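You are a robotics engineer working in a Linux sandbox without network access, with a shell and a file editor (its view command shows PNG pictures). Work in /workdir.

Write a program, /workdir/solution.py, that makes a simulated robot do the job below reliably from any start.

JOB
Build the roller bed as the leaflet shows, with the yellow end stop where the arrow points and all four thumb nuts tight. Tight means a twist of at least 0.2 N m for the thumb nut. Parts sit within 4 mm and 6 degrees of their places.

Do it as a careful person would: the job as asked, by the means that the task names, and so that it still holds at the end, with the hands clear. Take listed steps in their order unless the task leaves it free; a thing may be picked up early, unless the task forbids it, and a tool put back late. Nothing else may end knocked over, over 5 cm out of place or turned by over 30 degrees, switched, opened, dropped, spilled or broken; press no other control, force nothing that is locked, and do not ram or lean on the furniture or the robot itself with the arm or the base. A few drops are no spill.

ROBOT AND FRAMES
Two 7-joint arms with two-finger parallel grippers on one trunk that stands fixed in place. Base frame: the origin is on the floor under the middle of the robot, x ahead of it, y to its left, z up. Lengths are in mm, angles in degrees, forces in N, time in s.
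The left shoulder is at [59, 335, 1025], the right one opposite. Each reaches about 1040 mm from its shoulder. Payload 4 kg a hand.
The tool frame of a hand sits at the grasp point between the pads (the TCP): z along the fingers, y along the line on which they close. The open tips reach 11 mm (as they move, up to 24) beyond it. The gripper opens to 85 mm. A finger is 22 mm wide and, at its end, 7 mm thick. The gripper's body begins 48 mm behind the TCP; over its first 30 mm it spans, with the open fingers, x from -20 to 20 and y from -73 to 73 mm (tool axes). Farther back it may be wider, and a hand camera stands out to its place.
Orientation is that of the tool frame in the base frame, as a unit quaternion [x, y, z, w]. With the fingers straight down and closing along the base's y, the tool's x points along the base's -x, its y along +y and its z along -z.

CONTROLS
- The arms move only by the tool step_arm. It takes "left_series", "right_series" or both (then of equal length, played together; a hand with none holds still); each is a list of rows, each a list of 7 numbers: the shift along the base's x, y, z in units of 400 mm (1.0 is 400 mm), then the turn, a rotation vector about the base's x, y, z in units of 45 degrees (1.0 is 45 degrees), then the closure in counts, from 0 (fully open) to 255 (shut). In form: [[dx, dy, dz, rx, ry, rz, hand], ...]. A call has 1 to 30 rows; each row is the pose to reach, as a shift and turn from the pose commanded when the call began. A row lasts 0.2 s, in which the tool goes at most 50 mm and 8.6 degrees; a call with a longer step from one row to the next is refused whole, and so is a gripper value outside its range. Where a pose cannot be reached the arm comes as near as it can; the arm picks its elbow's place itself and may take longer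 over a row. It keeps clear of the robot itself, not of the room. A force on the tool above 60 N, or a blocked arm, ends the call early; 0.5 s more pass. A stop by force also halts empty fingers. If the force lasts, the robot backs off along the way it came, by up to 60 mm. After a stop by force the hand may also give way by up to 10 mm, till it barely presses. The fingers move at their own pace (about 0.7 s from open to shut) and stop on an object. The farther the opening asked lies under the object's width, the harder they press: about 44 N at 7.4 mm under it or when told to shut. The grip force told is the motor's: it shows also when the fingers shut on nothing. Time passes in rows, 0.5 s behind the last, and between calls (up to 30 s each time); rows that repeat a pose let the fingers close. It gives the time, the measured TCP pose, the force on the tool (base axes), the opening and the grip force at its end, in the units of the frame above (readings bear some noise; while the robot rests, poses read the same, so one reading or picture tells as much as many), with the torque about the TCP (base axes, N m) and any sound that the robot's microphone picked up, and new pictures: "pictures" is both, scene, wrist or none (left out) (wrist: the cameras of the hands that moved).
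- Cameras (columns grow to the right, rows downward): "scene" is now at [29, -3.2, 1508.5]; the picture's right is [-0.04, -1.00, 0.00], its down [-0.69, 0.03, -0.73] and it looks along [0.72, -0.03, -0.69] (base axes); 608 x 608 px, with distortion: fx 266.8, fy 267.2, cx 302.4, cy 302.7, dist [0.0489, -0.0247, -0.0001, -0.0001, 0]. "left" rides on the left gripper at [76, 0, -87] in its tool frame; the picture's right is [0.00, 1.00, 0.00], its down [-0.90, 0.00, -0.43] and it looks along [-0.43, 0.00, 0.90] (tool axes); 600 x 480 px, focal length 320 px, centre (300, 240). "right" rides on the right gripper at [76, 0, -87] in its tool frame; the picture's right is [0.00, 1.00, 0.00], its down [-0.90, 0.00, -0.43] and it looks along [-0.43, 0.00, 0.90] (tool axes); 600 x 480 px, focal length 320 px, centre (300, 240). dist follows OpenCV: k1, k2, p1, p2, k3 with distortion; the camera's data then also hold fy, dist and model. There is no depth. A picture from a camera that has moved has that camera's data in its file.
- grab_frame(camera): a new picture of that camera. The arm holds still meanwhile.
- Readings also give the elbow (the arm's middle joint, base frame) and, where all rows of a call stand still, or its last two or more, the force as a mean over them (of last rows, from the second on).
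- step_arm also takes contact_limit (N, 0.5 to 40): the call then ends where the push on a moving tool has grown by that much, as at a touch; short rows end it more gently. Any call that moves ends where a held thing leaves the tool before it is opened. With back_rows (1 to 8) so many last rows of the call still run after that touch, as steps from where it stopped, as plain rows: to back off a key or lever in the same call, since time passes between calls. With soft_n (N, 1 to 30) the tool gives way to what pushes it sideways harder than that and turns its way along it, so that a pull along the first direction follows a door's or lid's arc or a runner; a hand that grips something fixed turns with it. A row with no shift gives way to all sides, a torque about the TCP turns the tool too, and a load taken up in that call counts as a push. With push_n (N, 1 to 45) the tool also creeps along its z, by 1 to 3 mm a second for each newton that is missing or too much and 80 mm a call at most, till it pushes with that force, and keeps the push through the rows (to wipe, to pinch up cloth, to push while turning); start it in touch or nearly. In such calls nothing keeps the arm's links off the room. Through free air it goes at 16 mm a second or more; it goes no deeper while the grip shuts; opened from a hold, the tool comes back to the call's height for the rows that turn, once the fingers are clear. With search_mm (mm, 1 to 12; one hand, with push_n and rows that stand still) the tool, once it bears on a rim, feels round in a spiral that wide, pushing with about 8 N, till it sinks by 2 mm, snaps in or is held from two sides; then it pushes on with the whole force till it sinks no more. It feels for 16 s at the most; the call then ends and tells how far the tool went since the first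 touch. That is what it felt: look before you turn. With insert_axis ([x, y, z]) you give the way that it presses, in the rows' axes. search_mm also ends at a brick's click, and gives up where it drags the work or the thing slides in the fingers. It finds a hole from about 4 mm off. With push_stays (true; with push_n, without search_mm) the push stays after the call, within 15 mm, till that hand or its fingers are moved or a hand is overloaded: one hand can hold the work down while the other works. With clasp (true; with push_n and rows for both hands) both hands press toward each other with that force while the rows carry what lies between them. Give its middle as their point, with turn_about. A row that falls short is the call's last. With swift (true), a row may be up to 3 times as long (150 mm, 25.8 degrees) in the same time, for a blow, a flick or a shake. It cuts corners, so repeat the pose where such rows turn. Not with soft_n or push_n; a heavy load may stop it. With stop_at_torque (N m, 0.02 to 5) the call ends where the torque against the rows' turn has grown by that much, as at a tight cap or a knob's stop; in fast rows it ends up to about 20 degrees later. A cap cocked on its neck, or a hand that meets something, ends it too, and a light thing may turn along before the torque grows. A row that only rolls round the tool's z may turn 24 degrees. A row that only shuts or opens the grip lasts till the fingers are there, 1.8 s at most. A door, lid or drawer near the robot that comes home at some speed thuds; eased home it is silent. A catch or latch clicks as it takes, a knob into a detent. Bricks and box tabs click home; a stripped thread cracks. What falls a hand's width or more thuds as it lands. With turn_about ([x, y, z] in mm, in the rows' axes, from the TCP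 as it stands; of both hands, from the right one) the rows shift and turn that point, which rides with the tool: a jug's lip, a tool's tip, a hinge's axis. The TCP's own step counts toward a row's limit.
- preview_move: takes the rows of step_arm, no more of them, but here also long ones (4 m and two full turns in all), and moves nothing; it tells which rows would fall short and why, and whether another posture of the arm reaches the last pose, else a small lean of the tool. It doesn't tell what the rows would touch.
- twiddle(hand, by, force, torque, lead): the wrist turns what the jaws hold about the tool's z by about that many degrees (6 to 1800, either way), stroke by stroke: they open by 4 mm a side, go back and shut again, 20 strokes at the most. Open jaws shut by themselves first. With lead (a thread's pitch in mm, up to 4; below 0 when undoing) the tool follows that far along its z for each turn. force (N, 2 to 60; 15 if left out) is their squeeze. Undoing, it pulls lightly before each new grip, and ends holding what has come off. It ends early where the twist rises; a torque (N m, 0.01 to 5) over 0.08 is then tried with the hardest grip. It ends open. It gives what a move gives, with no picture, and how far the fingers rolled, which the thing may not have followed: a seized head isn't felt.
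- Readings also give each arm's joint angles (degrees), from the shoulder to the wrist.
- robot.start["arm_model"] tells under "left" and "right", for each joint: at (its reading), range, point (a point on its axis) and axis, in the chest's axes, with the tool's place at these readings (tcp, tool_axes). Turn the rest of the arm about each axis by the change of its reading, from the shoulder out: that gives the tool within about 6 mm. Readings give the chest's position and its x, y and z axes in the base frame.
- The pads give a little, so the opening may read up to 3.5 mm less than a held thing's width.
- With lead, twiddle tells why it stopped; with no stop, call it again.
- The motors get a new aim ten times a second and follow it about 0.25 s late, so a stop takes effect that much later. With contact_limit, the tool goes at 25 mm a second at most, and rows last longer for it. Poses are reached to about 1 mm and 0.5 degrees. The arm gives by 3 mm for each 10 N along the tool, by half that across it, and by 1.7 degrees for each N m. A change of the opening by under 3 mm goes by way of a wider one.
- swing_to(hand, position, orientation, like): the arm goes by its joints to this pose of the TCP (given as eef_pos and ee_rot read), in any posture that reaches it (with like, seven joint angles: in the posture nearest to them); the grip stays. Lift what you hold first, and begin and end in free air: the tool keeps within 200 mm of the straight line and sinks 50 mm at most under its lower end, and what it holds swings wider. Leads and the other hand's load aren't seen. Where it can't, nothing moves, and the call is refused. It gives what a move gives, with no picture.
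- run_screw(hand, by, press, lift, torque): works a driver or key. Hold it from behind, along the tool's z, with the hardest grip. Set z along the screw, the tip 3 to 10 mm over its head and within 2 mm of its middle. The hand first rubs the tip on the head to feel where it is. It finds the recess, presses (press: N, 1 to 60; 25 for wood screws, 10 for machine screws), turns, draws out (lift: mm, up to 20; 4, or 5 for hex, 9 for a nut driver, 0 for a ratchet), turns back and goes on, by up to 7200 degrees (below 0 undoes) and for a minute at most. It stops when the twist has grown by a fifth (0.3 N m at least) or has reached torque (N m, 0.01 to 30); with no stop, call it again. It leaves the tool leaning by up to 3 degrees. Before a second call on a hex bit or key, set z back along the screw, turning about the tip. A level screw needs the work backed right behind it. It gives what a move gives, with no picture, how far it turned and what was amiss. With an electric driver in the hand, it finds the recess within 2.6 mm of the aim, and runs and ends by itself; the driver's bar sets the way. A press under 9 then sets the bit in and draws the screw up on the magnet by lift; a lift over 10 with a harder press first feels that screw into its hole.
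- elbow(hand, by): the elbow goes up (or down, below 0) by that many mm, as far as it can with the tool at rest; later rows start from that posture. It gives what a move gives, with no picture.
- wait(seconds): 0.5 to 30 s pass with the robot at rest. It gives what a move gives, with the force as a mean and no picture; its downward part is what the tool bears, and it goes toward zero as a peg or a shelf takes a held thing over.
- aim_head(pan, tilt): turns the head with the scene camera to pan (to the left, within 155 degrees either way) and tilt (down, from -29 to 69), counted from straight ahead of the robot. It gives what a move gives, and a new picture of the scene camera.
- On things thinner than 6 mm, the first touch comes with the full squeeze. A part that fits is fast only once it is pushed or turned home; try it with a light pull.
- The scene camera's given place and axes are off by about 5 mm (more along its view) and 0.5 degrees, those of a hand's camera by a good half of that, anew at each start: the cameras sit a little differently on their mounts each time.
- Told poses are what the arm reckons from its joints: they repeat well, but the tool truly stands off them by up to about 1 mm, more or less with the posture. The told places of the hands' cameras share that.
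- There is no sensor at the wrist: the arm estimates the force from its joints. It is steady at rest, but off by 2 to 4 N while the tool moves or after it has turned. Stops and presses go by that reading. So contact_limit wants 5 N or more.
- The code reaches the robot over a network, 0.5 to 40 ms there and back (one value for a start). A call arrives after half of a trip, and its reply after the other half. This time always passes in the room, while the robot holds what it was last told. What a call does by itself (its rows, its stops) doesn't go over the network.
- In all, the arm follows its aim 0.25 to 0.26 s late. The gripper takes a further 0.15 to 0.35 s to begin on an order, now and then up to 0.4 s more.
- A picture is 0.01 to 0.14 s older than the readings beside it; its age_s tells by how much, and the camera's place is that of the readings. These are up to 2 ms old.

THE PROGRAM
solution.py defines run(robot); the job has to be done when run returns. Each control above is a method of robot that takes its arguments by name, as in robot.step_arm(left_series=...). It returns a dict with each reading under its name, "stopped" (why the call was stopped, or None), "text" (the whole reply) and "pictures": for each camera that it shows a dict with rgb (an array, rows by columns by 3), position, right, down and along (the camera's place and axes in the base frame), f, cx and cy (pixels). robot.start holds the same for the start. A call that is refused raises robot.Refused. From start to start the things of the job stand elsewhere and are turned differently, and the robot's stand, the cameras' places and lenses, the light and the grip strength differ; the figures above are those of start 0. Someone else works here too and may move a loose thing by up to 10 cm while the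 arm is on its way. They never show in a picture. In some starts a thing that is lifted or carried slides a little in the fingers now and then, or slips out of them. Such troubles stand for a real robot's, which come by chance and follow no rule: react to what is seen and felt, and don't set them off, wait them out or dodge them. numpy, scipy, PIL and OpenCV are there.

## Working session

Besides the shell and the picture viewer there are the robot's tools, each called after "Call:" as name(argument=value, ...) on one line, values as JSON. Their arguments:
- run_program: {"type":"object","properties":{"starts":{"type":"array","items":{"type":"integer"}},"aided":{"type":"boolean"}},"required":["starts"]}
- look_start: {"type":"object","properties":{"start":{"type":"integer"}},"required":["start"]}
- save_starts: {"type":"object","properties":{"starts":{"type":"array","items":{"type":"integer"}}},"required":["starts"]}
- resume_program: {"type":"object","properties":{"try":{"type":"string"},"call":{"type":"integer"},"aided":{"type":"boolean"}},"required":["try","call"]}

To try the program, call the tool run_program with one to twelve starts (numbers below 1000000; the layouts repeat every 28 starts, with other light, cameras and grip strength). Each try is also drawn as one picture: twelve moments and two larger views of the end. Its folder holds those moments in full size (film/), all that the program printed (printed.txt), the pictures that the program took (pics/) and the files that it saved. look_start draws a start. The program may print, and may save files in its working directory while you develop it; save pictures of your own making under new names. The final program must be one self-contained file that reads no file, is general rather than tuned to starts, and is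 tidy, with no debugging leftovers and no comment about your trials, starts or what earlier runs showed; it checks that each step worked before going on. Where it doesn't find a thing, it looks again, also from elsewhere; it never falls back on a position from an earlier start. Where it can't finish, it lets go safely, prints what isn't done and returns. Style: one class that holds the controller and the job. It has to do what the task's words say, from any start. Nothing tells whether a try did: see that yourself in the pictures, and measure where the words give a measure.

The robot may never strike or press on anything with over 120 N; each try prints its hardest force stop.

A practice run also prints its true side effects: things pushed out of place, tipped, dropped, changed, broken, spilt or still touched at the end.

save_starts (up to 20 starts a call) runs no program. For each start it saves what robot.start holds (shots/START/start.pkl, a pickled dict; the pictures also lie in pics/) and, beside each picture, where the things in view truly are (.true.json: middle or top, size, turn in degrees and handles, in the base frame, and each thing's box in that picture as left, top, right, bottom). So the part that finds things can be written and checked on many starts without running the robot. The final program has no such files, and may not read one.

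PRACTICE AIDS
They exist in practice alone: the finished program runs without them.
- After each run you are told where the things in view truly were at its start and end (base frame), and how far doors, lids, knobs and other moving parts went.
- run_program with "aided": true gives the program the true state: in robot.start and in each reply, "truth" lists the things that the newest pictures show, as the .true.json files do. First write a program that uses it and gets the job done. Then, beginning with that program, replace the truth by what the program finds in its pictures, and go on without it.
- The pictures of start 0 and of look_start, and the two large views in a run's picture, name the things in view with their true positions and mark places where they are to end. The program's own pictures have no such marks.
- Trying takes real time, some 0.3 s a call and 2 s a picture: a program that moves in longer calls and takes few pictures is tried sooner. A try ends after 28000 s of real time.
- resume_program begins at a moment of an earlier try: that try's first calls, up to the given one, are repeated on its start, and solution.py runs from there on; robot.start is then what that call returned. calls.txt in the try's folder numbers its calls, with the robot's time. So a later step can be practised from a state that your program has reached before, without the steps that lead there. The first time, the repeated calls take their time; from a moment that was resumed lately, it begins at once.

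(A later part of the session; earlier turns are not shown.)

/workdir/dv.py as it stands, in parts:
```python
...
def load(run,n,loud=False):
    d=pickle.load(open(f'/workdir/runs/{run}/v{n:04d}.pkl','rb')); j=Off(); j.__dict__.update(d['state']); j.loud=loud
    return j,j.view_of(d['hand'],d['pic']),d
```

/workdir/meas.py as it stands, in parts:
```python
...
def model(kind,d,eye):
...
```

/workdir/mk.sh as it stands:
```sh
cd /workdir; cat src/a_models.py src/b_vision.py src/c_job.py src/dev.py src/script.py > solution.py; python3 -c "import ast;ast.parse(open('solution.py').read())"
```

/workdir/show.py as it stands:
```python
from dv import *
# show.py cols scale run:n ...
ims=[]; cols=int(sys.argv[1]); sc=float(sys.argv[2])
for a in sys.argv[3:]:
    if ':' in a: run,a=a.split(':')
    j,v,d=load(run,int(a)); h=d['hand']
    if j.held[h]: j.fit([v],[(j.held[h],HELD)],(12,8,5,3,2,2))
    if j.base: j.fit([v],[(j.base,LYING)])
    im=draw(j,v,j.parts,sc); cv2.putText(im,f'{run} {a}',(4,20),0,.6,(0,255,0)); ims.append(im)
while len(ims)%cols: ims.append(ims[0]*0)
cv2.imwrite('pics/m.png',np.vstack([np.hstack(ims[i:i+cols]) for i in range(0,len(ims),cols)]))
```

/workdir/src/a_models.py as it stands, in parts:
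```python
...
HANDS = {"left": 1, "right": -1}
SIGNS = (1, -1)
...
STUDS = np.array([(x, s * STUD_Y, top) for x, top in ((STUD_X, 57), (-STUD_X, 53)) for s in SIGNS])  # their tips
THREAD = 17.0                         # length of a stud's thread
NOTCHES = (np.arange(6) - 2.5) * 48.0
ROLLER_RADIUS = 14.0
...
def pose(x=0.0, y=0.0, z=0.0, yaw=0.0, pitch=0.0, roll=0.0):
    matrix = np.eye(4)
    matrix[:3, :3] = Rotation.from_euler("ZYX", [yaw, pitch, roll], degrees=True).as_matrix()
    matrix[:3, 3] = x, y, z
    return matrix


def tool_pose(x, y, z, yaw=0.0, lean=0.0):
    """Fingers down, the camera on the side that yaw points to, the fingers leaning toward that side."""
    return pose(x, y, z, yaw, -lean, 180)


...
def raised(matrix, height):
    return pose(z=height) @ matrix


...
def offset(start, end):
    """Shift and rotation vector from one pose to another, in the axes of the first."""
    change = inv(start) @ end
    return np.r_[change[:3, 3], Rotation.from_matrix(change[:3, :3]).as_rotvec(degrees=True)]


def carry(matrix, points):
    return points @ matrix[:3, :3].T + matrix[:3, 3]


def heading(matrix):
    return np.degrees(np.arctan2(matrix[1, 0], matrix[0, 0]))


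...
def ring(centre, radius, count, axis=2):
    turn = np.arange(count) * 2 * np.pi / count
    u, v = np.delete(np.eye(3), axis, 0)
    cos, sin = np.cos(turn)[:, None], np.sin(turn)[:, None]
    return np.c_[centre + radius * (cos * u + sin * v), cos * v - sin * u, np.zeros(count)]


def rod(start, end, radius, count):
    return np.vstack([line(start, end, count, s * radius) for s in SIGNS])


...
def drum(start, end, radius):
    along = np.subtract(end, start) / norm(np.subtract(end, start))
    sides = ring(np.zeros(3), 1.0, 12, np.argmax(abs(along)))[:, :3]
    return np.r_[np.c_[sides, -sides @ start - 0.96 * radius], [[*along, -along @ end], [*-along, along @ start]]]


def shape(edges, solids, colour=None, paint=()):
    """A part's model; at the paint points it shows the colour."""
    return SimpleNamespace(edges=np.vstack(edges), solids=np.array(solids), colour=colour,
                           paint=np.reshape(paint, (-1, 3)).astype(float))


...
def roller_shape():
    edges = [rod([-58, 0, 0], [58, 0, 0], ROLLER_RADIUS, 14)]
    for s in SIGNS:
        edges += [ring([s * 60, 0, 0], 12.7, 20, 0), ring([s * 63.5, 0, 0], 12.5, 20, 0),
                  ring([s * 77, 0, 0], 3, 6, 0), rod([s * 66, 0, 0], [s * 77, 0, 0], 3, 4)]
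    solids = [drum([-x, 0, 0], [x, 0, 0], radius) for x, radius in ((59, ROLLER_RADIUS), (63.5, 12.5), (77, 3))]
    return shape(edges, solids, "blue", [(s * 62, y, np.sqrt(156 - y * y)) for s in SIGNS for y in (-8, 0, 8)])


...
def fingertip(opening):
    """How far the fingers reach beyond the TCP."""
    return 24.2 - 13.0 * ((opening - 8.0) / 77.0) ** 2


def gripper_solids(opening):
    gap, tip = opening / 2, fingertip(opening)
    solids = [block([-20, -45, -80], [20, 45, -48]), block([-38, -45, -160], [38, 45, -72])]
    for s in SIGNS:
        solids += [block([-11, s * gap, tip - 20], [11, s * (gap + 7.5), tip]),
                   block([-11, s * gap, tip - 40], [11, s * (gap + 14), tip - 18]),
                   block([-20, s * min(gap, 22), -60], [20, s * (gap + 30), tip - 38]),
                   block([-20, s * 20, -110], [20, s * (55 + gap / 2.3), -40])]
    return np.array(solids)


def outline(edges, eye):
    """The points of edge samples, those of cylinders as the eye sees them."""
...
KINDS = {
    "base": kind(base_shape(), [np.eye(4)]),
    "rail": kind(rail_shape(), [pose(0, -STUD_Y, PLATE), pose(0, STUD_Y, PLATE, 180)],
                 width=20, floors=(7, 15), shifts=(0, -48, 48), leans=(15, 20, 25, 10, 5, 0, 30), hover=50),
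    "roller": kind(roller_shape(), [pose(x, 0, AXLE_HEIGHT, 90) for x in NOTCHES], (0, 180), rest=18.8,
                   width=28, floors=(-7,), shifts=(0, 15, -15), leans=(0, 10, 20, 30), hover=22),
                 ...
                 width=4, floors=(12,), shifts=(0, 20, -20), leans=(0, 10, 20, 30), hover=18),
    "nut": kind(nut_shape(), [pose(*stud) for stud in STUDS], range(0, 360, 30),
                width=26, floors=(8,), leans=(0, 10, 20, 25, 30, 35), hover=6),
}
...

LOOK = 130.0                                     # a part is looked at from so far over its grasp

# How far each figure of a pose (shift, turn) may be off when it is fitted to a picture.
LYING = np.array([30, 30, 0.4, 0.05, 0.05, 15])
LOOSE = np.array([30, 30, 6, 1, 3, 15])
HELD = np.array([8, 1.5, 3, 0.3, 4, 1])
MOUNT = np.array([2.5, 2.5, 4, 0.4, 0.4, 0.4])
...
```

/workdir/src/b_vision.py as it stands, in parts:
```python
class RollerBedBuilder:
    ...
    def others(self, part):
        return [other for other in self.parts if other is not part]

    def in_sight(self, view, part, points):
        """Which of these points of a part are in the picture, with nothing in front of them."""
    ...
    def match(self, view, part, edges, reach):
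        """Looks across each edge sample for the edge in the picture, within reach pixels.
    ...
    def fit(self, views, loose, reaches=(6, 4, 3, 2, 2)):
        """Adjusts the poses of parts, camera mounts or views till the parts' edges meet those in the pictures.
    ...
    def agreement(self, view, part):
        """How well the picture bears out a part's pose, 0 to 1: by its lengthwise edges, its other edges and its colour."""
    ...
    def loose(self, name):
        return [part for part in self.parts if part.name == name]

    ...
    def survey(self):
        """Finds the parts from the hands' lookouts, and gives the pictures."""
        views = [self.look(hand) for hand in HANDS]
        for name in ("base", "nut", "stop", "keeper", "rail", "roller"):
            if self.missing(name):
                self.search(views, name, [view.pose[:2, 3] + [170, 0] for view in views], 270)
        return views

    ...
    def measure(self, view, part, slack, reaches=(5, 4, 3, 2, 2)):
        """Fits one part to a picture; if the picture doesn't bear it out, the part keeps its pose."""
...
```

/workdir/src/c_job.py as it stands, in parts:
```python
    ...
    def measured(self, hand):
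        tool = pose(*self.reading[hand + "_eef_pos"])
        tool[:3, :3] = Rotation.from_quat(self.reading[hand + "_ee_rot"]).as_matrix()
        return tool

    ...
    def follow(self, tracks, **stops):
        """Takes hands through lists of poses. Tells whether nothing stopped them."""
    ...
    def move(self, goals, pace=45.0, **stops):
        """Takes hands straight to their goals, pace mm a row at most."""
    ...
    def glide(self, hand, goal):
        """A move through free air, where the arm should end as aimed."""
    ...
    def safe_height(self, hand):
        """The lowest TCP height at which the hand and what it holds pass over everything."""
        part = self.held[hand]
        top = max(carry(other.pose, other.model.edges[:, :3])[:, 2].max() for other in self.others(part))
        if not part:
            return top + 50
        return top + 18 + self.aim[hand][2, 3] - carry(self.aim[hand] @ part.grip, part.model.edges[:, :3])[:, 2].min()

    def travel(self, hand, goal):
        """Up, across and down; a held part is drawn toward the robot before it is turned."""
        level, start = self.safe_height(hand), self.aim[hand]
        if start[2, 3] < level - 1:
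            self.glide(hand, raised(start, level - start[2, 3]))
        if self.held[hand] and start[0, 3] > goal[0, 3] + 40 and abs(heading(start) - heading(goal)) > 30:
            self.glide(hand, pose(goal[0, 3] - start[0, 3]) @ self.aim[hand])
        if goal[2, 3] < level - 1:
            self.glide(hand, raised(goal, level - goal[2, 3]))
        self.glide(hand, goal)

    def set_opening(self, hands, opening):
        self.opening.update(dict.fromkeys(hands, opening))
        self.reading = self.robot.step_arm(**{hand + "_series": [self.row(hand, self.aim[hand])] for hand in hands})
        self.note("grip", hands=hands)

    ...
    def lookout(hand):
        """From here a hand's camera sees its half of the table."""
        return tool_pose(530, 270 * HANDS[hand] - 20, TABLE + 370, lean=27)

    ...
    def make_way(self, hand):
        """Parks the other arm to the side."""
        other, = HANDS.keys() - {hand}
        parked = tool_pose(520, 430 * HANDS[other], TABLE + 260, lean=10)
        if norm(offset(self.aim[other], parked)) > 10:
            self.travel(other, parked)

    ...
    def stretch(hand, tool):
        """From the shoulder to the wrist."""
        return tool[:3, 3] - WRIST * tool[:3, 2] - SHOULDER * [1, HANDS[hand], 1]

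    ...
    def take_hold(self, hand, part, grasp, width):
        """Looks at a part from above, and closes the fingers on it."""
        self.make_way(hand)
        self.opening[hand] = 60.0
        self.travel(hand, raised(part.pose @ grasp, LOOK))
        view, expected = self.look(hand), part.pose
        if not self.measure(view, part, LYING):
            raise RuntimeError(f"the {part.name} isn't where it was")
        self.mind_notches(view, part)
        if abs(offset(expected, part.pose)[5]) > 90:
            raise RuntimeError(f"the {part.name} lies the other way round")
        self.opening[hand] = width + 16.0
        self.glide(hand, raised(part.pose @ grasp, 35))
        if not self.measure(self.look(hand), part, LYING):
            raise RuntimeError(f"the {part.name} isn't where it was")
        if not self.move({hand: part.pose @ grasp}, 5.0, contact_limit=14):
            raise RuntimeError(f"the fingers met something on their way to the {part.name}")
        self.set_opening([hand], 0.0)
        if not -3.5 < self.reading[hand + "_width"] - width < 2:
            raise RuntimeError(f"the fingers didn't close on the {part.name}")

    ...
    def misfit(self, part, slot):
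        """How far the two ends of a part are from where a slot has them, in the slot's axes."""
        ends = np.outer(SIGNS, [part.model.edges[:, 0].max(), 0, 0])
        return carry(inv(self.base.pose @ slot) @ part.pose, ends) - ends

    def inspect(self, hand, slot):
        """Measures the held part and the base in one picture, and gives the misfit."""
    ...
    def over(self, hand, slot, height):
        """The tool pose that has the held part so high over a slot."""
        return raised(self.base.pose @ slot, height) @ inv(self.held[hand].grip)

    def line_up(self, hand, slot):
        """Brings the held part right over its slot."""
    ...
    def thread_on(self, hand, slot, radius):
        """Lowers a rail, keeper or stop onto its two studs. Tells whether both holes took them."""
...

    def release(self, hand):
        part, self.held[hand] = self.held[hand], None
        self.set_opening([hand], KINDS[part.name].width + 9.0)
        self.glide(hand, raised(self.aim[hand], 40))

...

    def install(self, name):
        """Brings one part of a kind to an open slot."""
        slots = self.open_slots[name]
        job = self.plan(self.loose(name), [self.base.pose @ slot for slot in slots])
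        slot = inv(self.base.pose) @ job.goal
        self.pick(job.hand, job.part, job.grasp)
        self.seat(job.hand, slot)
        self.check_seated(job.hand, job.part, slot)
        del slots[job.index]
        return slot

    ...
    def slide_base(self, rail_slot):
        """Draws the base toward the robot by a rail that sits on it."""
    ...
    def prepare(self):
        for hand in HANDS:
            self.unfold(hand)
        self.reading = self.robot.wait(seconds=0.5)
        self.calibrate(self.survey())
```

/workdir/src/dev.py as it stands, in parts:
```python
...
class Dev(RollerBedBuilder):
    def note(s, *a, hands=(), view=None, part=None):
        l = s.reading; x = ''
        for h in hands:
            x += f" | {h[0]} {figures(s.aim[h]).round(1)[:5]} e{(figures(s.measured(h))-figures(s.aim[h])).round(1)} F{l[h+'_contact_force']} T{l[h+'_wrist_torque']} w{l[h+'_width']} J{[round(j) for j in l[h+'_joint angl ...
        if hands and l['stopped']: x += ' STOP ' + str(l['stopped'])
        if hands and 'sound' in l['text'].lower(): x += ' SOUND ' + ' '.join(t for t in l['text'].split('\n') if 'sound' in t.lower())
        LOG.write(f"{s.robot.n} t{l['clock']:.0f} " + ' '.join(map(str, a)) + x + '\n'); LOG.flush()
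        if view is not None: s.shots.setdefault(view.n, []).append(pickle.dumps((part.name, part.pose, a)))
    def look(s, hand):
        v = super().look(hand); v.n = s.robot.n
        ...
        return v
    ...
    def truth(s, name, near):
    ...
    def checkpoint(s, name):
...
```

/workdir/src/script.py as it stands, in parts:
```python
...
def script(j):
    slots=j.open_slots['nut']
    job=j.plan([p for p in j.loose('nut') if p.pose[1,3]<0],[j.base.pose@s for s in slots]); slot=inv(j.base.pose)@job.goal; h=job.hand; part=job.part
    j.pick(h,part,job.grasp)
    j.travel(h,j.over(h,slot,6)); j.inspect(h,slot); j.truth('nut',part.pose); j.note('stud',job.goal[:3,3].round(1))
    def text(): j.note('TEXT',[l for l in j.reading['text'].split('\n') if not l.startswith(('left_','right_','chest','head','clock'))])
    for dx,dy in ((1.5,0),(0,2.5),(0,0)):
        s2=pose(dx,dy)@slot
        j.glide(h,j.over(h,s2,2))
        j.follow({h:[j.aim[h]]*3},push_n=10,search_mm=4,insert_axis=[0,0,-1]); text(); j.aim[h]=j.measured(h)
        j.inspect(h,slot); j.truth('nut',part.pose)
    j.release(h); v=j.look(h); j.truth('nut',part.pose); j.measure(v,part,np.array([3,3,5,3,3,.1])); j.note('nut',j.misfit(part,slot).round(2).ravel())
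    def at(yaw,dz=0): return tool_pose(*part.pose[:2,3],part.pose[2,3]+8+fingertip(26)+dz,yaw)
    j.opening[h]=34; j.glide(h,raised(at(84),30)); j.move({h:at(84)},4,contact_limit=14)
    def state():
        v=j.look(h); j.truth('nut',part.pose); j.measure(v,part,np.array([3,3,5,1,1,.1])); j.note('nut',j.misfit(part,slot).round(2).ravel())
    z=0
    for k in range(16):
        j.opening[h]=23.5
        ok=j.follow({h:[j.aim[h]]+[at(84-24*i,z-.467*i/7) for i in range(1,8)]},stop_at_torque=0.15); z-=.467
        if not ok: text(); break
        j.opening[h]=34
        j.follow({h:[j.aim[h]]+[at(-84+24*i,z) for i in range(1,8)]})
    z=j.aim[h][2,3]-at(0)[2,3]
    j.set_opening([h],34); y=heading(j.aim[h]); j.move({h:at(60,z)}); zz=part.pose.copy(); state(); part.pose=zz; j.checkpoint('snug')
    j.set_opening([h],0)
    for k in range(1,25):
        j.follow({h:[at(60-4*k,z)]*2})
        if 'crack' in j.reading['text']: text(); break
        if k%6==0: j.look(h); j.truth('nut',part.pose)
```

```bash
cd /workdir; W=300 ./lg 016_start28 280 340 'TRUTH|misfit| nut \[|TEXT'; awk '$1>=296 && /move|grip/' runs/016_start28/log.txt | sed -E 's/ J\[[^]]*\]//; s/ +/ /g; s/\[ /[/g' | awk '{print $1,$2,$8,$9,$14,$(NF-6),$(NF-5),$(NF-4),$(NF-1),$NF}' | head -40
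```

```text
281 t401 misfit [0.1 -0.38 6.67 0.1 -0.3 6.71] [0.7, 0.4, 1.1]
281 t401 TRUTH [576.0, -166.0, 813.0] -3.0 0 [803.0, 822.0]
283 t412 TEXT ["right joints allow a turn about the tool's z of: [200.0, -250.0]", 'the right tool went since the first touch: [0.2, 1.9, -3.5]', 'row 3 (right hand): it sank and bears again, or is held from two sides']
284 t412 misfit [0.63 -0.96 -2.82 0.63 -0.76 -2.84] [-0.7, -0.1, 1.6]
284 t412 TRUTH [577.0, -166.0, 803.0] -3.0 0 [794.0, 812.0]
286 t427 TEXT ["right joints allow a turn about the tool's z of: [200.0, -250.0]", 'the right tool went since the first touch: [-2.7, 0.9, -3.7]', 'row 3 (right hand): it sank and bears again, or is held from two sides']
287 t427 misfit [0.59 -1.12 -2.79 0.59 -0.88 -2.75] [-0.2, 1.7, -0.3]
287 t427 TRUTH [577.0, -166.0, 803.0] -3.0 0 [794.0, 812.0]
289 t435 TEXT ["right joints allow a turn about the tool's z of: [200.0, -250.0]", 'the right tool went since the first touch: [-0.5, 0.0, -0.1]', 'row 3 (right hand): it sank and bears again, or is held from two sides']
290 t435 misfit [0.65 -1.04 -2.34 0.65 -0.85 -2.43] [-0.1, 1.5, 0.0]
290 t435 TRUTH [577.0, -166.0, 803.0] -3.0 0 [794.0, 812.0]
293 t437 TRUTH [577.0, -166.0, 803.0] -3.0 0 [794.0, 812.0]
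293 t437 nut [-0.7 -0.39 -3.1 -0.7 -0.19 -2.91]
298 t452 TEXT ["right joints allow a turn about the tool's z of: [210.0, -230.0]", 'row 5 (right hand): the torque grew by the amount asked']
301 t456 TRUTH [577.0, -166.0, 802.0] 119.0 0 [793.0, 811.0]
301 t456 nut [0.36 -0.55 -3.52 0.36 -0.35 -3.34]
309 t463 TRUTH [577.0, -166.0, 802.0] 96.0 0 [793.0, 811.0]
316 t468 TRUTH [577.0, -166.0, 802.0] 73.0 0 [793.0, 811.0]
323 t474 TRUTH [577.0, -166.0, 802.0] 53.0 0 [793.0, 811.0]
330 t480 TRUTH [577.0, -166.0, 802.0] 29.0 0 [793.0, 811.0]
296 t446 825.2 -84. 0.3 F[-0.6, 4.0, 2.4] -0.04] w26.8
297 t449 825.2 84. 0.7 F[-0.6, 2.5, 2.1] -0.12] w34.1
298 t452 824.7 -84. -0.1 commanded pose is measured one
299 t453 824.6 6.8 -0.1 F[-0.3, -1.6, 0.7] 0.13] w33.5
300 t456 824.6 60. -0.2 F[-1.2, -1.7, 2.1] 0.14] w33.5
302 t457 824.6 60. 0.1 F[1.7, -3.4, 2.8] 0.1] w26.0
303 t458 824.6 56. 0.1 F[1.2, -2.1, -0.2] 0.08] w26.0
304 t459 824.6 52. 0.1 F[1.3, -0.9, -1.0] 0.14] w26.0
305 t460 824.6 48. 0.1 F[-0.9, -2.8, 1.4] 0.14] w26.0
306 t461 824.6 44. 0.1 F[0.2, -0.2, 1.2] 0.12] w26.0
307 t462 824.6 40. 0.1 F[-0.6, -1.6, 0.4] 0.1] w26.0
308 t463 824.6 36. 0.1 F[1.1, -2.7, -1.1] 0.1] w26.0
310 t464 824.6 32. 0.1 F[-0.3, -2.0, 0.8] 0.08] w26.0
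311 t465 824.6 28. 0.2 F[-0.1, -3.9, 0.3] 0.08] w26.0
312 t466 824.6 24. 0.1 F[-0.9, -1.9, 2.0] 0.09] w26.0
313 t466 824.6 20. 0.1 F[0.2, -2.1, 1.8] 0.09] w26.0
314 t467 824.6 16. 0.1 F[2.0, -2.9, 2.3] 0.04] w26.0
315 t468 824.6 12. 0.1 F[1.5, -2.8, 1.5] 0.14] w26.0
317 t469 824.6 8. 0.1 F[-0.4, 1.9, 2.6] 0.07] w25.6
318 t470 824.6 4. 0.1 F[-1.6, 1.4, 2.1] 0.09] w25.6
319 t471 824.6 0. 0.1 F[0.6, -1.3, 0.5] 0.12] w25.6
320 t472 824.6 -4. 0. F[0.0, 0.7, 3.1] 0.03] w25.6
321 t473 824.6 -8. 0. F[0.5, 1.6, 0.8] 0.03] w25.6
322 t474 824.6 -12. 0. F[0.6, 1.0, 1.7] 0.11] w25.2
324 t475 824.6 -16. 0. F[1.3, 0.5, 1.4] 0.1] w25.2
325 t476 824.6 -20. 0. F[3.0, 1.4, 0.6] 0.09] w25.2
326 t477 824.6 -24. 0. F[-0.7, 2.4, 1.4] 0.14] w25.2
327 t478 824.6 -28. 0. F[1.4, 1.5, 1.3] 0.09] w25.2
328 t479 824.6 -32. 0. F[0.3, 0.0, 1.4] 0.12] w25.2
329 t480 824.6 -36. 0. F[0.8, 2.2, 1.6] 0.09] w25.2
```

```bash
cd /workdir && python3 - <<'EOF'
s=open('src/script.py').read()
s=s.replace("((1.5,0),(0,2.5),(0,0))","((0,0),)").replace("stop_at_torque=0.15","stop_at_torque=0.5").replace("range(16)","range(15)")
s=s.replace("for k in range(1,25):\n        j.follow({h:[at(60-4*k,z)]*2})","for k in range(1,31):\n        j.follow({h:[at(60-4*k,z)]*2})").replace("k%6==0","k%3==0")
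s=s.replace("        j.opening[h]=34\n        j.follow","        if k>10: j.look(h); j.truth('nut',part.pose)\n        j.opening[h]=34\n        j.follow")
open('src/script.py','w').write(s)
EOF
sh mk.sh
```

```text
(no output)
```

Call:
resume_program(try="012_start28", call=270, aided=true)

```text
start 28: the program ran to its end; ended at 562 s after 98 calls; force stops 0; side effects: bed nut is still touched; picture: runs/017_start28/film.png
truly, at the start (base frame, mm): roller bed base middle [684.0, -26.0, 769.0], turned -91.0 degrees; notched rail middle [688.0, 181.0, 754.0], turned -2.0 degrees; keeper strip middle [682.0, 251.0, 751.0], turned -1.0 degrees; notched rail middle [701.0, -227.0, 754.0], turned -3.0 degrees; keeper strip middle [773.0, -280.0, 751.0], turned 1.0 degrees; roller middle [547.0, 381.0, 759.0], turned -91.0 degrees; roller middle [607.0, 381.0, 759.0], turned -91.0 degrees; roller middle [667.0, 380.0, 759.0], turned -91.0 degrees; roller middle [568.0, -440.0, 759.0], turned -74.0 degrees; roller middle [626.0, -423.0, 759.0], turned -74.0 degrees; roller middle [683.0, -407.0, 759.0], turned -74.0 degrees; end stop middle [546.0, 15.0, 756.0], turned -96.0 degrees; thumb nut middle [821.0, 299.0, 749.0], turned 4.0 degrees; thumb nut middle [826.0, -367.0, 749.0], turned -19.0 degrees; thumb nut middle [769.0, -368.0, 749.0], turned 12.0 degrees; roller rest middle [607.0, 381.0, 745.0], turned -91.0 degrees
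truly, at the end (base frame, mm): roller bed base middle [656.0, -23.0, 769.0], turned -92.0 degrees; notched rail middle [580.0, -21.0, 766.0], turned -92.0 degrees; keeper strip middle [580.0, -21.0, 791.0], turned -92.0 degrees; notched rail middle [731.0, -26.0, 766.0], turned 88.0 degrees; keeper strip middle [730.0, -26.0, 791.0], turned 88.0 degrees; roller middle [660.0, 97.0, 775.0], turned -2.0 degrees; roller middle [659.0, 48.0, 775.0], turned -2.0 degrees; roller middle [654.0, 1.0, 775.0], turned -2.0 degrees; roller middle [653.0, -143.0, 775.0], turned 178.0 degrees; roller middle [655.0, -95.0, 775.0], turned 178.0 degrees; roller middle [656.0, -47.0, 775.0], turned 178.0 degrees; end stop middle [653.0, -168.0, 800.0], turned -2.0 degrees; thumb nut middle [821.0, 299.0, 749.0], turned 4.0 degrees; thumb nut middle [750.0, 376.0, 749.0], turned 15.0 degrees; thumb nut middle [826.0, -367.0, 749.0], turned -19.0 degrees; thumb nut middle [577.0, -166.0, 797.0], turned -62.0 degrees
```

```bash
cd /workdir; awk '$1>=288 && $2 ~ /^t/' runs/017_start28/log.txt | grep -v measure\ [nb] | sed -E 's/ J\[[^]]*\]//; s/ +/ /g; s/\[ /[/g; s/\| r \[[0-9.]+ -[0-9.]+ //; s/e\[[^ ]+ [^ ]+ [^ ]+ ([^ ]+)[^]]*\]/e\1/; s/F\[[^]]*\]//; s/T\[[^,]*,[^,]*,/Tz/' | cut -c1-130 | tail -n 58
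```

```text
313 t503 move 819.7 -84. 0. ] e-0.3  Tz 0.01] w26.4
314 t503 TRUTH [577.0, -166.0, 797.0] 174.0 0 [788.0, 806.0]
315 t507 move 819.7 84. 0. ] e0.  Tz 0.07] w33.5
316 t510 move 819.2 -84. 0. ] e0.  Tz 0.07] w26.8
317 t510 TRUTH [577.0, -166.0, 797.0] 6.0 0 [788.0, 806.0]
318 t513 move 819.2 84. 0. ] e0.2  Tz -0.12] w34.1
319 t518 move 818.8 -84. 0. ] e-0.3  Tz -0.11] w26.4
320 t518 TRUTH [577.0, -166.0, 797.0] -27.0 0 [788.0, 806.0]
321 t521 move 818.8 84. 0. ] e0.  Tz 0.09] w33.5
322 t526 move 818.3 -84. 0. ] e-0.  Tz -0.03] w26.4
323 t526 TRUTH [577.0, -166.0, 797.0] -29.0 0 [788.0, 806.0]
324 t530 move 818.3 84. 0. ] e-0.  Tz 0.01] w34.1
325 t531 grip 818.3 84. 0. ] e-0.  Tz 0.01] w34.1
326 t532 move 818.3 60. 0. ] e0.1  Tz 0.0] w34.1
327 t532 TRUTH [577.0, -166.0, 797.0] -29.0 0 [788.0, 806.0]
327 t532 nut [0.64 -0.74 -3.42 0.64 -0.43 -3.18]
327 t532 CHECKPOINT snug
328 t534 grip 818.3 60. 0. ] e0.1  Tz 0.07] w26.8
329 t535 move 818.3 56. 0. ] e0.2  Tz 0.21] w26.8
330 t536 move 818.3 52. 0. ] e0.2  Tz 0.12] w26.8
331 t537 move 818.3 48. 0. ] e0.3  Tz 0.09] w26.4
332 t537 TRUTH [577.0, -166.0, 797.0] -29.0 0 [788.0, 806.0]
333 t538 move 818.3 44. 0. ] e-0.1  Tz 0.04] w25.6
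334 t539 move 818.3 40. 0. ] e0.3  Tz -0.04] w25.2
335 t540 move 818.3 36. 0. ] e0.8  Tz 0.25] w24.8
336 t540 TRUTH [577.0, -166.0, 797.0] -31.0 0 [788.0, 806.0]
337 t541 move 818.3 32. 0. ] e0.8  Tz 0.25] w24.8
338 t542 move 818.3 28. 0. ] e0.5  Tz 0.24] w25.2
339 t542 move 818.3 24. 0. ] e0.7  Tz 0.36] w25.2
340 t542 TRUTH [577.0, -166.0, 797.0] -42.0 0 [788.0, 806.0]
341 t543 move 818.3 20. 0. ] e0.8  Tz 0.45] w25.2
342 t544 move 818.3 16. 0. ] e1.  Tz 0.55] w25.2
343 t545 move 818.3 12. 0. ] e0.9  Tz 0.69] w25.2
344 t545 TRUTH [577.0, -166.0, 797.0] -52.0 0 [788.0, 806.0]
345 t546 move 818.3 8. 0. ] e0.9  Tz 0.44] w25.2
346 t547 move 818.3 4. 0. ] e1.2  Tz 0.4] w26.0
347 t548 move 818.3 0. 0. ] e0.9  Tz 0.45] w26.4
348 t548 TRUTH [577.0, -166.0, 797.0] -56.0 0 [788.0, 806.0]
349 t549 move 818.3 -4. 0. ] e0.6  Tz 0.47] w26.8
350 t550 move 818.3 -8. 0. ] e0.5  Tz 0.49] w26.8
351 t551 move 818.3 -12. 0. ] e0.7  Tz 0.42] w26.8
352 t551 TRUTH [577.0, -166.0, 797.0] -57.0 0 [788.0, 806.0]
353 t552 move 818.3 -16. 0. ] e0.6  Tz 0.38] w26.8
354 t553 move 818.3 -20. 0. ] e0.3  Tz 0.1] w26.8
355 t554 move 818.3 -24. 0. ] e0.6  Tz 0.18] w26.4
356 t554 TRUTH [577.0, -166.0, 797.0] -58.0 0 [788.0, 806.0]
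357 t555 move 818.3 -28. 0. ] e-0.1  Tz 0.03] w26.0
358 t556 move 818.3 -32. 0. ] e-0.2  Tz -0.1] w25.2
359 t557 move 818.3 -36. 0. ] e1.  Tz 0.25] w24.8
360 t557 TRUTH [577.0, -166.0, 797.0] -58.0 0 [788.0, 806.0]
361 t558 move 818.3 -40. 0. ] e1.2  Tz 0.35] w25.2
362 t559 move 818.3 -44. 0. ] e1.3  Tz 0.48] w25.6
363 t560 move 818.3 -48. 0. ] e1.1  Tz 0.45] w26.0
364 t560 TRUTH [577.0, -166.0, 797.0] -61.0 0 [788.0, 806.0]
365 t560 move 818.3 -52. 0. ] e1.1  Tz 0.51] w26.4
366 t562 move 818.3 -56. 0. ] e1.  Tz 0.29] w26.8
367 t562 move 818.3 -60. 0. ] e0.7  Tz 0.28] w26.8
368 t562 TRUTH [577.0, -166.0, 797.0] -61.0 0 [788.0, 806.0]
```

```bash
cd /workdir && cat > dvfix.py <<'EOF'
EOF
python3 show.py 2 1.4 012_start8:172 174 012_start28:97 170; rm dvfix.py
```

```text
(no output)
```

View /workdir/pics/m.png

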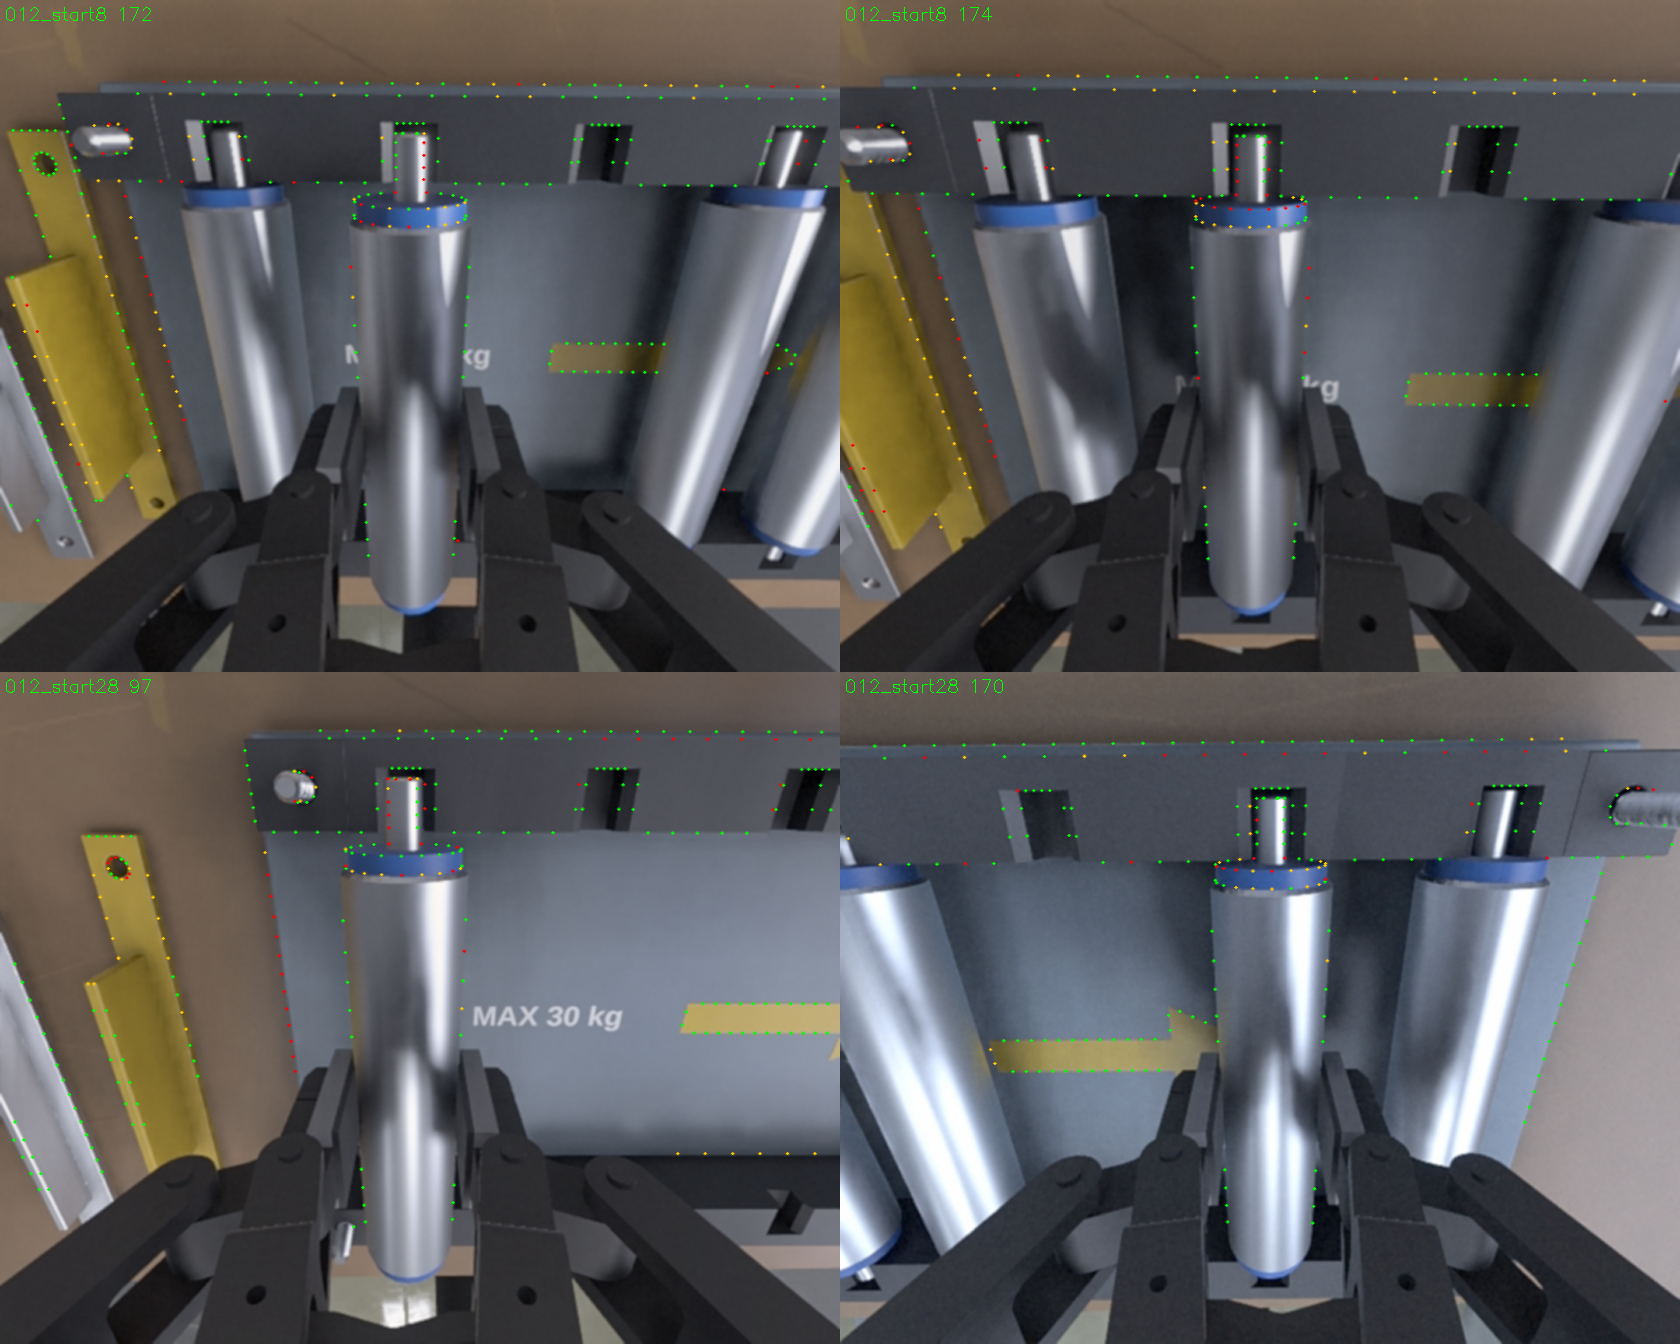

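```bash
cd /workdir && sed -i 's/solids = \[block(\[-20, -45, -80\], \[20, 45, -48\]), block/solids = [block([-13, -45, -80], [13, 45, -48]), block/' src/a_models.py && cat > t11.py <<'EOF'
from dv import *
import re
def mk(p):
    R,bx,c0,r0,c1,r1,ax,ra=p
    edges = [rod([-bx+1, 0, 0], [bx-1, 0, 0], R, 14)]
    for s in SIGNS:
        edges += [ring([s * c0, 0, 0], r0, 20, 0), ring([s * c1, 0, 0], r1, 20, 0), ring([s * ax, 0, 0], ra, 6, 0), rod([s * 66, 0, 0], [s * ax, 0, 0], ra, 4), ring([s*bx,0,0],R,20,0)]
    solids = [drum([-x, 0, 0], [x, 0, 0], radius) for x, radius in ((bx, R), (c1, r1), (ax, ra))]
    return shape(edges,solids,'blue',roller_shape().paint)
names='R bx c0 r0 c1 r1 ax ra'.split(); p0=np.array([14,59,60,12.7,63.5,12.5,77,3.]); p=p0.copy()
S=[]
for run in ['012_start28','012_start8','012_start15','012_start18']:
    L=open(f'runs/{run}/log.txt').read().split('\n')
    for l in L:
        if 'measure roller' in l:
            n=int(l.split()[0]); j,v,d=load(run,n); h=d['hand']
            if j.held[h]: continue
            seated=any(x.startswith(f'{n} ') and 'seated' in x for x in L)
            q=min(j.loose('roller'),key=lambda q:norm(q.pose[:3,3]-v.tool[:3,3]))
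            if seated:
                j.fit([v],[(j.base,LYING)]); q.pose=min((j.base.pose@s for s in KINDS['roller'].slots),key=lambda s:norm(s[:3,3]-v.tool[:3,3]))
            S.append((j,v,q,seated,q.pose[2,3]))
print(len(S))
for it in range(3):
    M=mk(p); N=np.eye(len(p))/1.**2; g=N@(p0-p); sc=[]; dz=[]
    for j,v,q,seated,z0 in S:
        q.model=M; q.pose=pose(*q.pose[:2,3],z0,heading(q.pose)); sl=np.array([3,3,.5,.05,.1,2]); j.fit([v],[(q,sl)],(3,2,2)); sc.append(j.agreement(v,q)); dz.append(q.pose[2,3]-z0)
        eye=(inv(q.pose)@v.pose@v.mount.pose)[:3,3]; O=outline(M.edges,eye); vis=j.in_sight(v,q,O); f=j.match(v,q,M.edges[vis],2); w=f.clear/(1+(f.miss/.5)**2)*1.25
        J=np.zeros((vis.sum(),6+len(p))); J[:,:6]=f.by_part
        for k in range(len(p)):
            dp=p.copy(); dp[k]+=.1; J[:,6+k]=((outline(mk(dp).edges,eye)-O)[vis]/.1*f.by_part[:,:3]).sum(1)
        A=J.T@(J*w[:,None]); A[:6,:6]+=np.diag(sl**-2.); b=J.T@(w*f.miss)
        N+=A[6:,6:]-A[6:,:6]@np.linalg.solve(A[:6,:6],A[:6,6:]); g+=b[6:]
    p+=np.linalg.solve(N,g); print(dict(zip(names,p.round(2).tolist())),np.mean(sc).round(3),np.mean(dz).round(2))
print(np.sqrt(np.diag(inv(N))).round(2))
EOF
python3 t11.py
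```

```text
67
{'R': 13.97, 'bx': 58.9, 'c0': 59.9, 'r0': 12.79, 'c1': 63.6, 'r1': 12.44, 'ax': 77.01, 'ra': 2.9} 0.808 -0.05
{'R': 13.97, 'bx': 58.85, 'c0': 59.87, 'r0': 12.84, 'c1': 63.72, 'r1': 12.4, 'ax': 77.04, 'ra': 2.84} 0.831 0.0
{'R': 13.96, 'bx': 58.82, 'c0': 59.85, 'r0': 12.87, 'c1': 63.77, 'r1': 12.38, 'ax': 77.03, 'ra': 2.81} 0.833 -0.01
[0.02 0.03 0.03 0.04 0.03 0.03 0.04 0.02]
```

```bash
cd /workdir && python3 - <<'EOF'
s=open('src/a_models.py').read()
s=s.replace("""        edges += [ring([s * 60, 0, 0], 12.7, 20, 0), ring([s * 63.5, 0, 0], 12.5, 20, 0),
                  ring([s * 77, 0, 0], 3, 6, 0), rod([s * 66, 0, 0], [s * 77, 0, 0], 3, 4)]
    solids = [drum([-x, 0, 0], [x, 0, 0], radius) for x, radius in ((59, ROLLER_RADIUS), (63.5, 12.5), (77, 3))]""","""        edges += [ring([s * 59.9, 0, 0], 12.85, 20, 0), ring([s * 63.8, 0, 0], 12.4, 20, 0),
                  ring([s * 77, 0, 0], 2.85, 6, 0), rod([s * 66, 0, 0], [s * 77, 0, 0], 2.85, 4)]
    solids = [drum([-x, 0, 0], [x, 0, 0], radius) for x, radius in ((59, ROLLER_RADIUS), (63.8, 12.4), (77, 2.85))]""")
s=s.replace("[pose(*stud) for stud in STUDS], range(0, 360, 30),","[pose(x, y, top - 3) for x, y, top in STUDS], range(0, 360, 30),").replace("30, 35), hover=6)","30, 35), hover=9)")
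s=s.replace("""THREAD = 17.0                         # length of a stud's thread
""","""THREAD, PITCH = 17.0, 1.0             # length and pitch of a stud's thread
NUT_RUN = 6.0                         # how far a nut runs down from where it rests on the stud's tip
""")
s=s.replace("""LOOK = 130.0                                     # a part is looked at from so far over its grasp
""","""LOOK = 130.0                                     # a part is looked at from so far over its grasp
LANE = 650.0                                     # parts are carried at least so far ahead, clear of the table's edge
STROKE = 168                                     # the turn that a nut gets with one grip
WRIST_FRICTION = 0.14                            # N m that a torque reading may be too high
TIGHT, FIRM = 0.2, 0.35                          # N m: the least twist of a nut, and the one aimed at
""")
open('src/a_models.py','w').write(s)

s=open('src/c_job.py').read()
a=s.index("    def travel("); b=s.index("    def set_opening(")
s=s[:a]+'''    def travel(self, hand, goal):
        """Up, across and down; a held part is turned first and then carried along the middle of the table."""
        level, start = self.safe_height(hand), self.aim[hand]
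        across = raised(goal, max(level - goal[2, 3], 0))
        route = [raised(start, max(level - start[2, 3], 0))]
        if self.held[hand] and abs(start[1, 3] - goal[1, 3]) > 60:
            lane = pose(max(LANE - goal[0, 3], 0)) @ across
            route += [pose(y=start[1, 3] - goal[1, 3]) @ lane, lane]
        for step in route + [across, goal]:
            if norm(offset(self.aim[hand], step)) > 0.5:
                self.glide(hand, step)

'''+s[b:]
a=s.index("    def release("); b=s.index("    def install(")
s=s[:a]+'''    def lower(self, hand, slot, radius):
        """Lowers the held part into its slot. Tells whether it got there."""
        name = self.held[hand].name
        if name == "nut":
            self.move({hand: self.over(hand, slot, 5)})
            self.follow({hand: [self.aim[hand]] * 3}, push_n=10, search_mm=4, insert_axis=[0, 0, -1])
            self.aim[hand] = self.measured(hand)
            return self.inspect(hand, slot)[:, 2].mean() < 1.7
        if name != "roller" and not self.thread_on(hand, slot, radius):
            return False
        self.move({hand: self.over(hand, slot, 0.3)}, 4.0, contact_limit=14)
        return self.inspect(hand, slot)[:, 2].max() < 4.5

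    def release(self, hand):
        part, self.held[hand] = self.held[hand], None
        self.set_opening([hand], KINDS[part.name].width + 8.0)
        self.glide(hand, raised(self.aim[hand], 40))

    def seat(self, hand, slot):
        part = self.held[hand]
        hover = KINDS[part.name].hover
        self.travel(hand, self.over(hand, slot, hover))
        for radius in (1.2, 1.8, 2.4, 1.5):
            self.line_up(hand, slot)
            if self.lower(hand, slot, radius):
                return self.release(hand)
            self.move({hand: raised(self.aim[hand], hover - self.misfit(part, slot)[:, 2].min())}, 6.0)
        raise RuntimeError(f"the {part.name} doesn't go into its place")

    def check_seated(self, hand, part, slot):
        """Looks at a part that has been let go; once it is seen in its slot, it counts as a piece of the base."""
        self.opening[hand] = 60.0
        self.glide(hand, raised(self.aim[hand], 50))
        view = self.look(hand)
        self.measure(view, self.base, LYING)
        part.pose = self.base.pose @ slot
        if not self.measure(view, part, np.array([3, 3, 3, 0.3, 1, 1])) or abs(self.misfit(part, slot)).max() > 3.5:
            raise RuntimeError(f"the {part.name} doesn't sit in its place")
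        self.note("seated", self.misfit(part, slot).round(2).ravel())
        if part.name == "nut":
            self.tighten(part, raised(slot, -NUT_RUN))
        self.add_to_base(part)

    def add_to_base(self, part):
        place, edges = inv(self.base.pose) @ part.pose, part.model.edges
        edges = np.c_[carry(place, edges[:, :3]), edges[:, 3:6] @ place[:3, :3].T, edges[:, 6]]
        self.base.model = shape([self.base.model.edges] + [edges] * (part.name != "roller"),
                                [*self.base.model.solids, *part.model.solids @ inv(place)])
        self.parts = self.others(part)

    # ------------------------------------------------------------ tightening

    @staticmethod
    def on_nut(nut, yaw):
        return tool_pose(*nut.pose[:2, 3], nut.pose[2, 3] + 8 + fingertip(KINDS["nut"].width), yaw)

    def stroke(self, hand, nut):
        """Turns a nut by one stroke with a light grip, and goes back with open fingers."""
        yaws = np.linspace(STROKE / 2, -STROKE / 2, 8)
        self.opening[hand] = KINDS["nut"].width - 2.5
        self.follow({hand: [raised(self.on_nut(nut, yaw), (yaw - yaws[0]) / 360 * PITCH) for yaw in yaws]})
        nut.pose = raised(nut.pose, -STROKE / 360 * PITCH)
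        self.opening[hand] = KINDS["nut"].width + 7.0
        self.follow({hand: [self.on_nut(nut, yaw) for yaw in yaws[::-1]]})

    def twist(self, hand, nut):
        """Turns a nut on in small steps with the hardest grip, and gives the greatest twist that it bore."""
        self.set_opening([hand], 0.0)
        twists = [0.0]
        for yaw in np.arange(STROKE / 2 - 6, -STROKE / 4, -6):
            self.follow({hand: [self.on_nut(nut, yaw)] * 2})
            twists.append(self.reading[hand + "_wrist_torque"][2] - WRIST_FRICTION)
            if twists[-1] >= FIRM:
                break
        self.note("twists", np.round(twists, 2), self.reading[hand + "_grasp_force"])
        self.set_opening([hand], KINDS["nut"].width + 7.0)
        return max(twists)

    def tighten(self, nut, seat):
        """Runs a nut that rests on its stud down to its seat, and on till it is tight."""
        hand = min(HANDS, key=lambda hand: norm(self.stretch(hand, self.on_nut(nut, 0))))
        self.make_way(hand)
        self.opening[hand], twist = KINDS["nut"].width + 9.0, 0.0
        for _ in range(4):
            self.travel(hand, raised(self.on_nut(nut, STROKE / 2), 35))
            view = self.look(hand)
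            if not (self.measure(view, self.base, LYING) and self.measure(view, nut, np.array([3, 3, 4, 0.1, 0.1, 0.1]))):
                raise RuntimeError("a nut isn't on its stud any more")
            gap = self.misfit(nut, seat)[:, 2].mean()
            self.note("gap", round(gap, 2), round(twist, 2))
            if twist >= TIGHT + 0.02 and gap < 2:
                return
            if not self.move({hand: self.on_nut(nut, STROKE / 2)}, 5.0, contact_limit=14):
                raise RuntimeError("the fingers met something on their way to a nut")
            for _ in range(round(gap / PITCH * 360 / STROKE) + 1):
                self.stroke(hand, nut)
            twist = self.twist(hand, nut)
        raise RuntimeError("a nut doesn't get tight")

'''+s[b:]
s=s.replace("""        self.opening[hand] = 60.0
        self.travel(hand, raised(part.pose @ grasp, LOOK))""","""        self.travel(hand, raised(part.pose @ grasp, LOOK), 60.0)""") if False else s
open('src/c_job.py','w').write(s)

open('src/script.py','w').write('''RESUME=[]
TIGHTEN=False
def dump(j,tag):
    for h in HANDS:
        if j.held[h]: j.note('STILL HELD'); j.held[h]=None; j.opening[h]=60; j.set_opening([h],60)
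        j.travel(h,raised(j.aim[h],max(0,900-j.aim[h][2,3])))
    j.opening=dict.fromkeys(HANDS,85.); j.move({h:j.lookout(h) for h in HANDS})
    views=[]; seen=[]
    for h in HANDS:
        views.append(j.look(h)); seen+=[t for t in j.robot.last['truth'] if t not in seen]
    N={'roller bed base':'base','notched rail':'rail','keeper strip':'keeper','roller':'roller','end stop':'stop','thumb nut':'nut'}
    for t in seen:
        if t['name'] in N and not any(norm(q.pose[:2,3]-t['centre'][:2])<4 for q in j.parts if q.name==N[t['name']]):
            s=inv(j.base.pose)@pose(*t['centre'])
            if not any(norm((s-q)[:2,3])<4 and t['tilt']<3 for q in KINDS[N[t['name']]].slots): j.note('ODD',t); print('ODD',t['name'],t['centre'],t['yaw'],t['tilt'],t['foot_top_z'])
    for part in list(j.parts):
        if not any([j.measure(v,part,LYING) for v in views]) and part is not j.base: j.parts=j.others(part)
    j.survey()
def script(j):
    if not TIGHTEN: j.tighten=lambda *a:None
    j.prepare(); j.checkpoint('prepared'); slid=False; n=0
    for name in ('rail','roller','keeper','stop','nut'):
        while j.open_slots[name]:
            try:
                if not j.loose(name): j.note('SKIP',name); j.open_slots[name].pop(); continue
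                if name=='rail' and len(j.open_slots[name])==1 and not slid:
                    j.slide_base([s for s in KINDS['rail'].slots if not np.allclose(s,j.open_slots['rail'][0])][0]); slid=True; j.checkpoint('slid')
                j.install(name); j.checkpoint(name)
            except RuntimeError as e:
                j.note('SETBACK',e); print(j.robot.n,e); j.checkpoint('setback'); dump(j,name); n+=1
                if n>=3: return
''')
EOF
sh mk.sh
```

```text
(no output)
```

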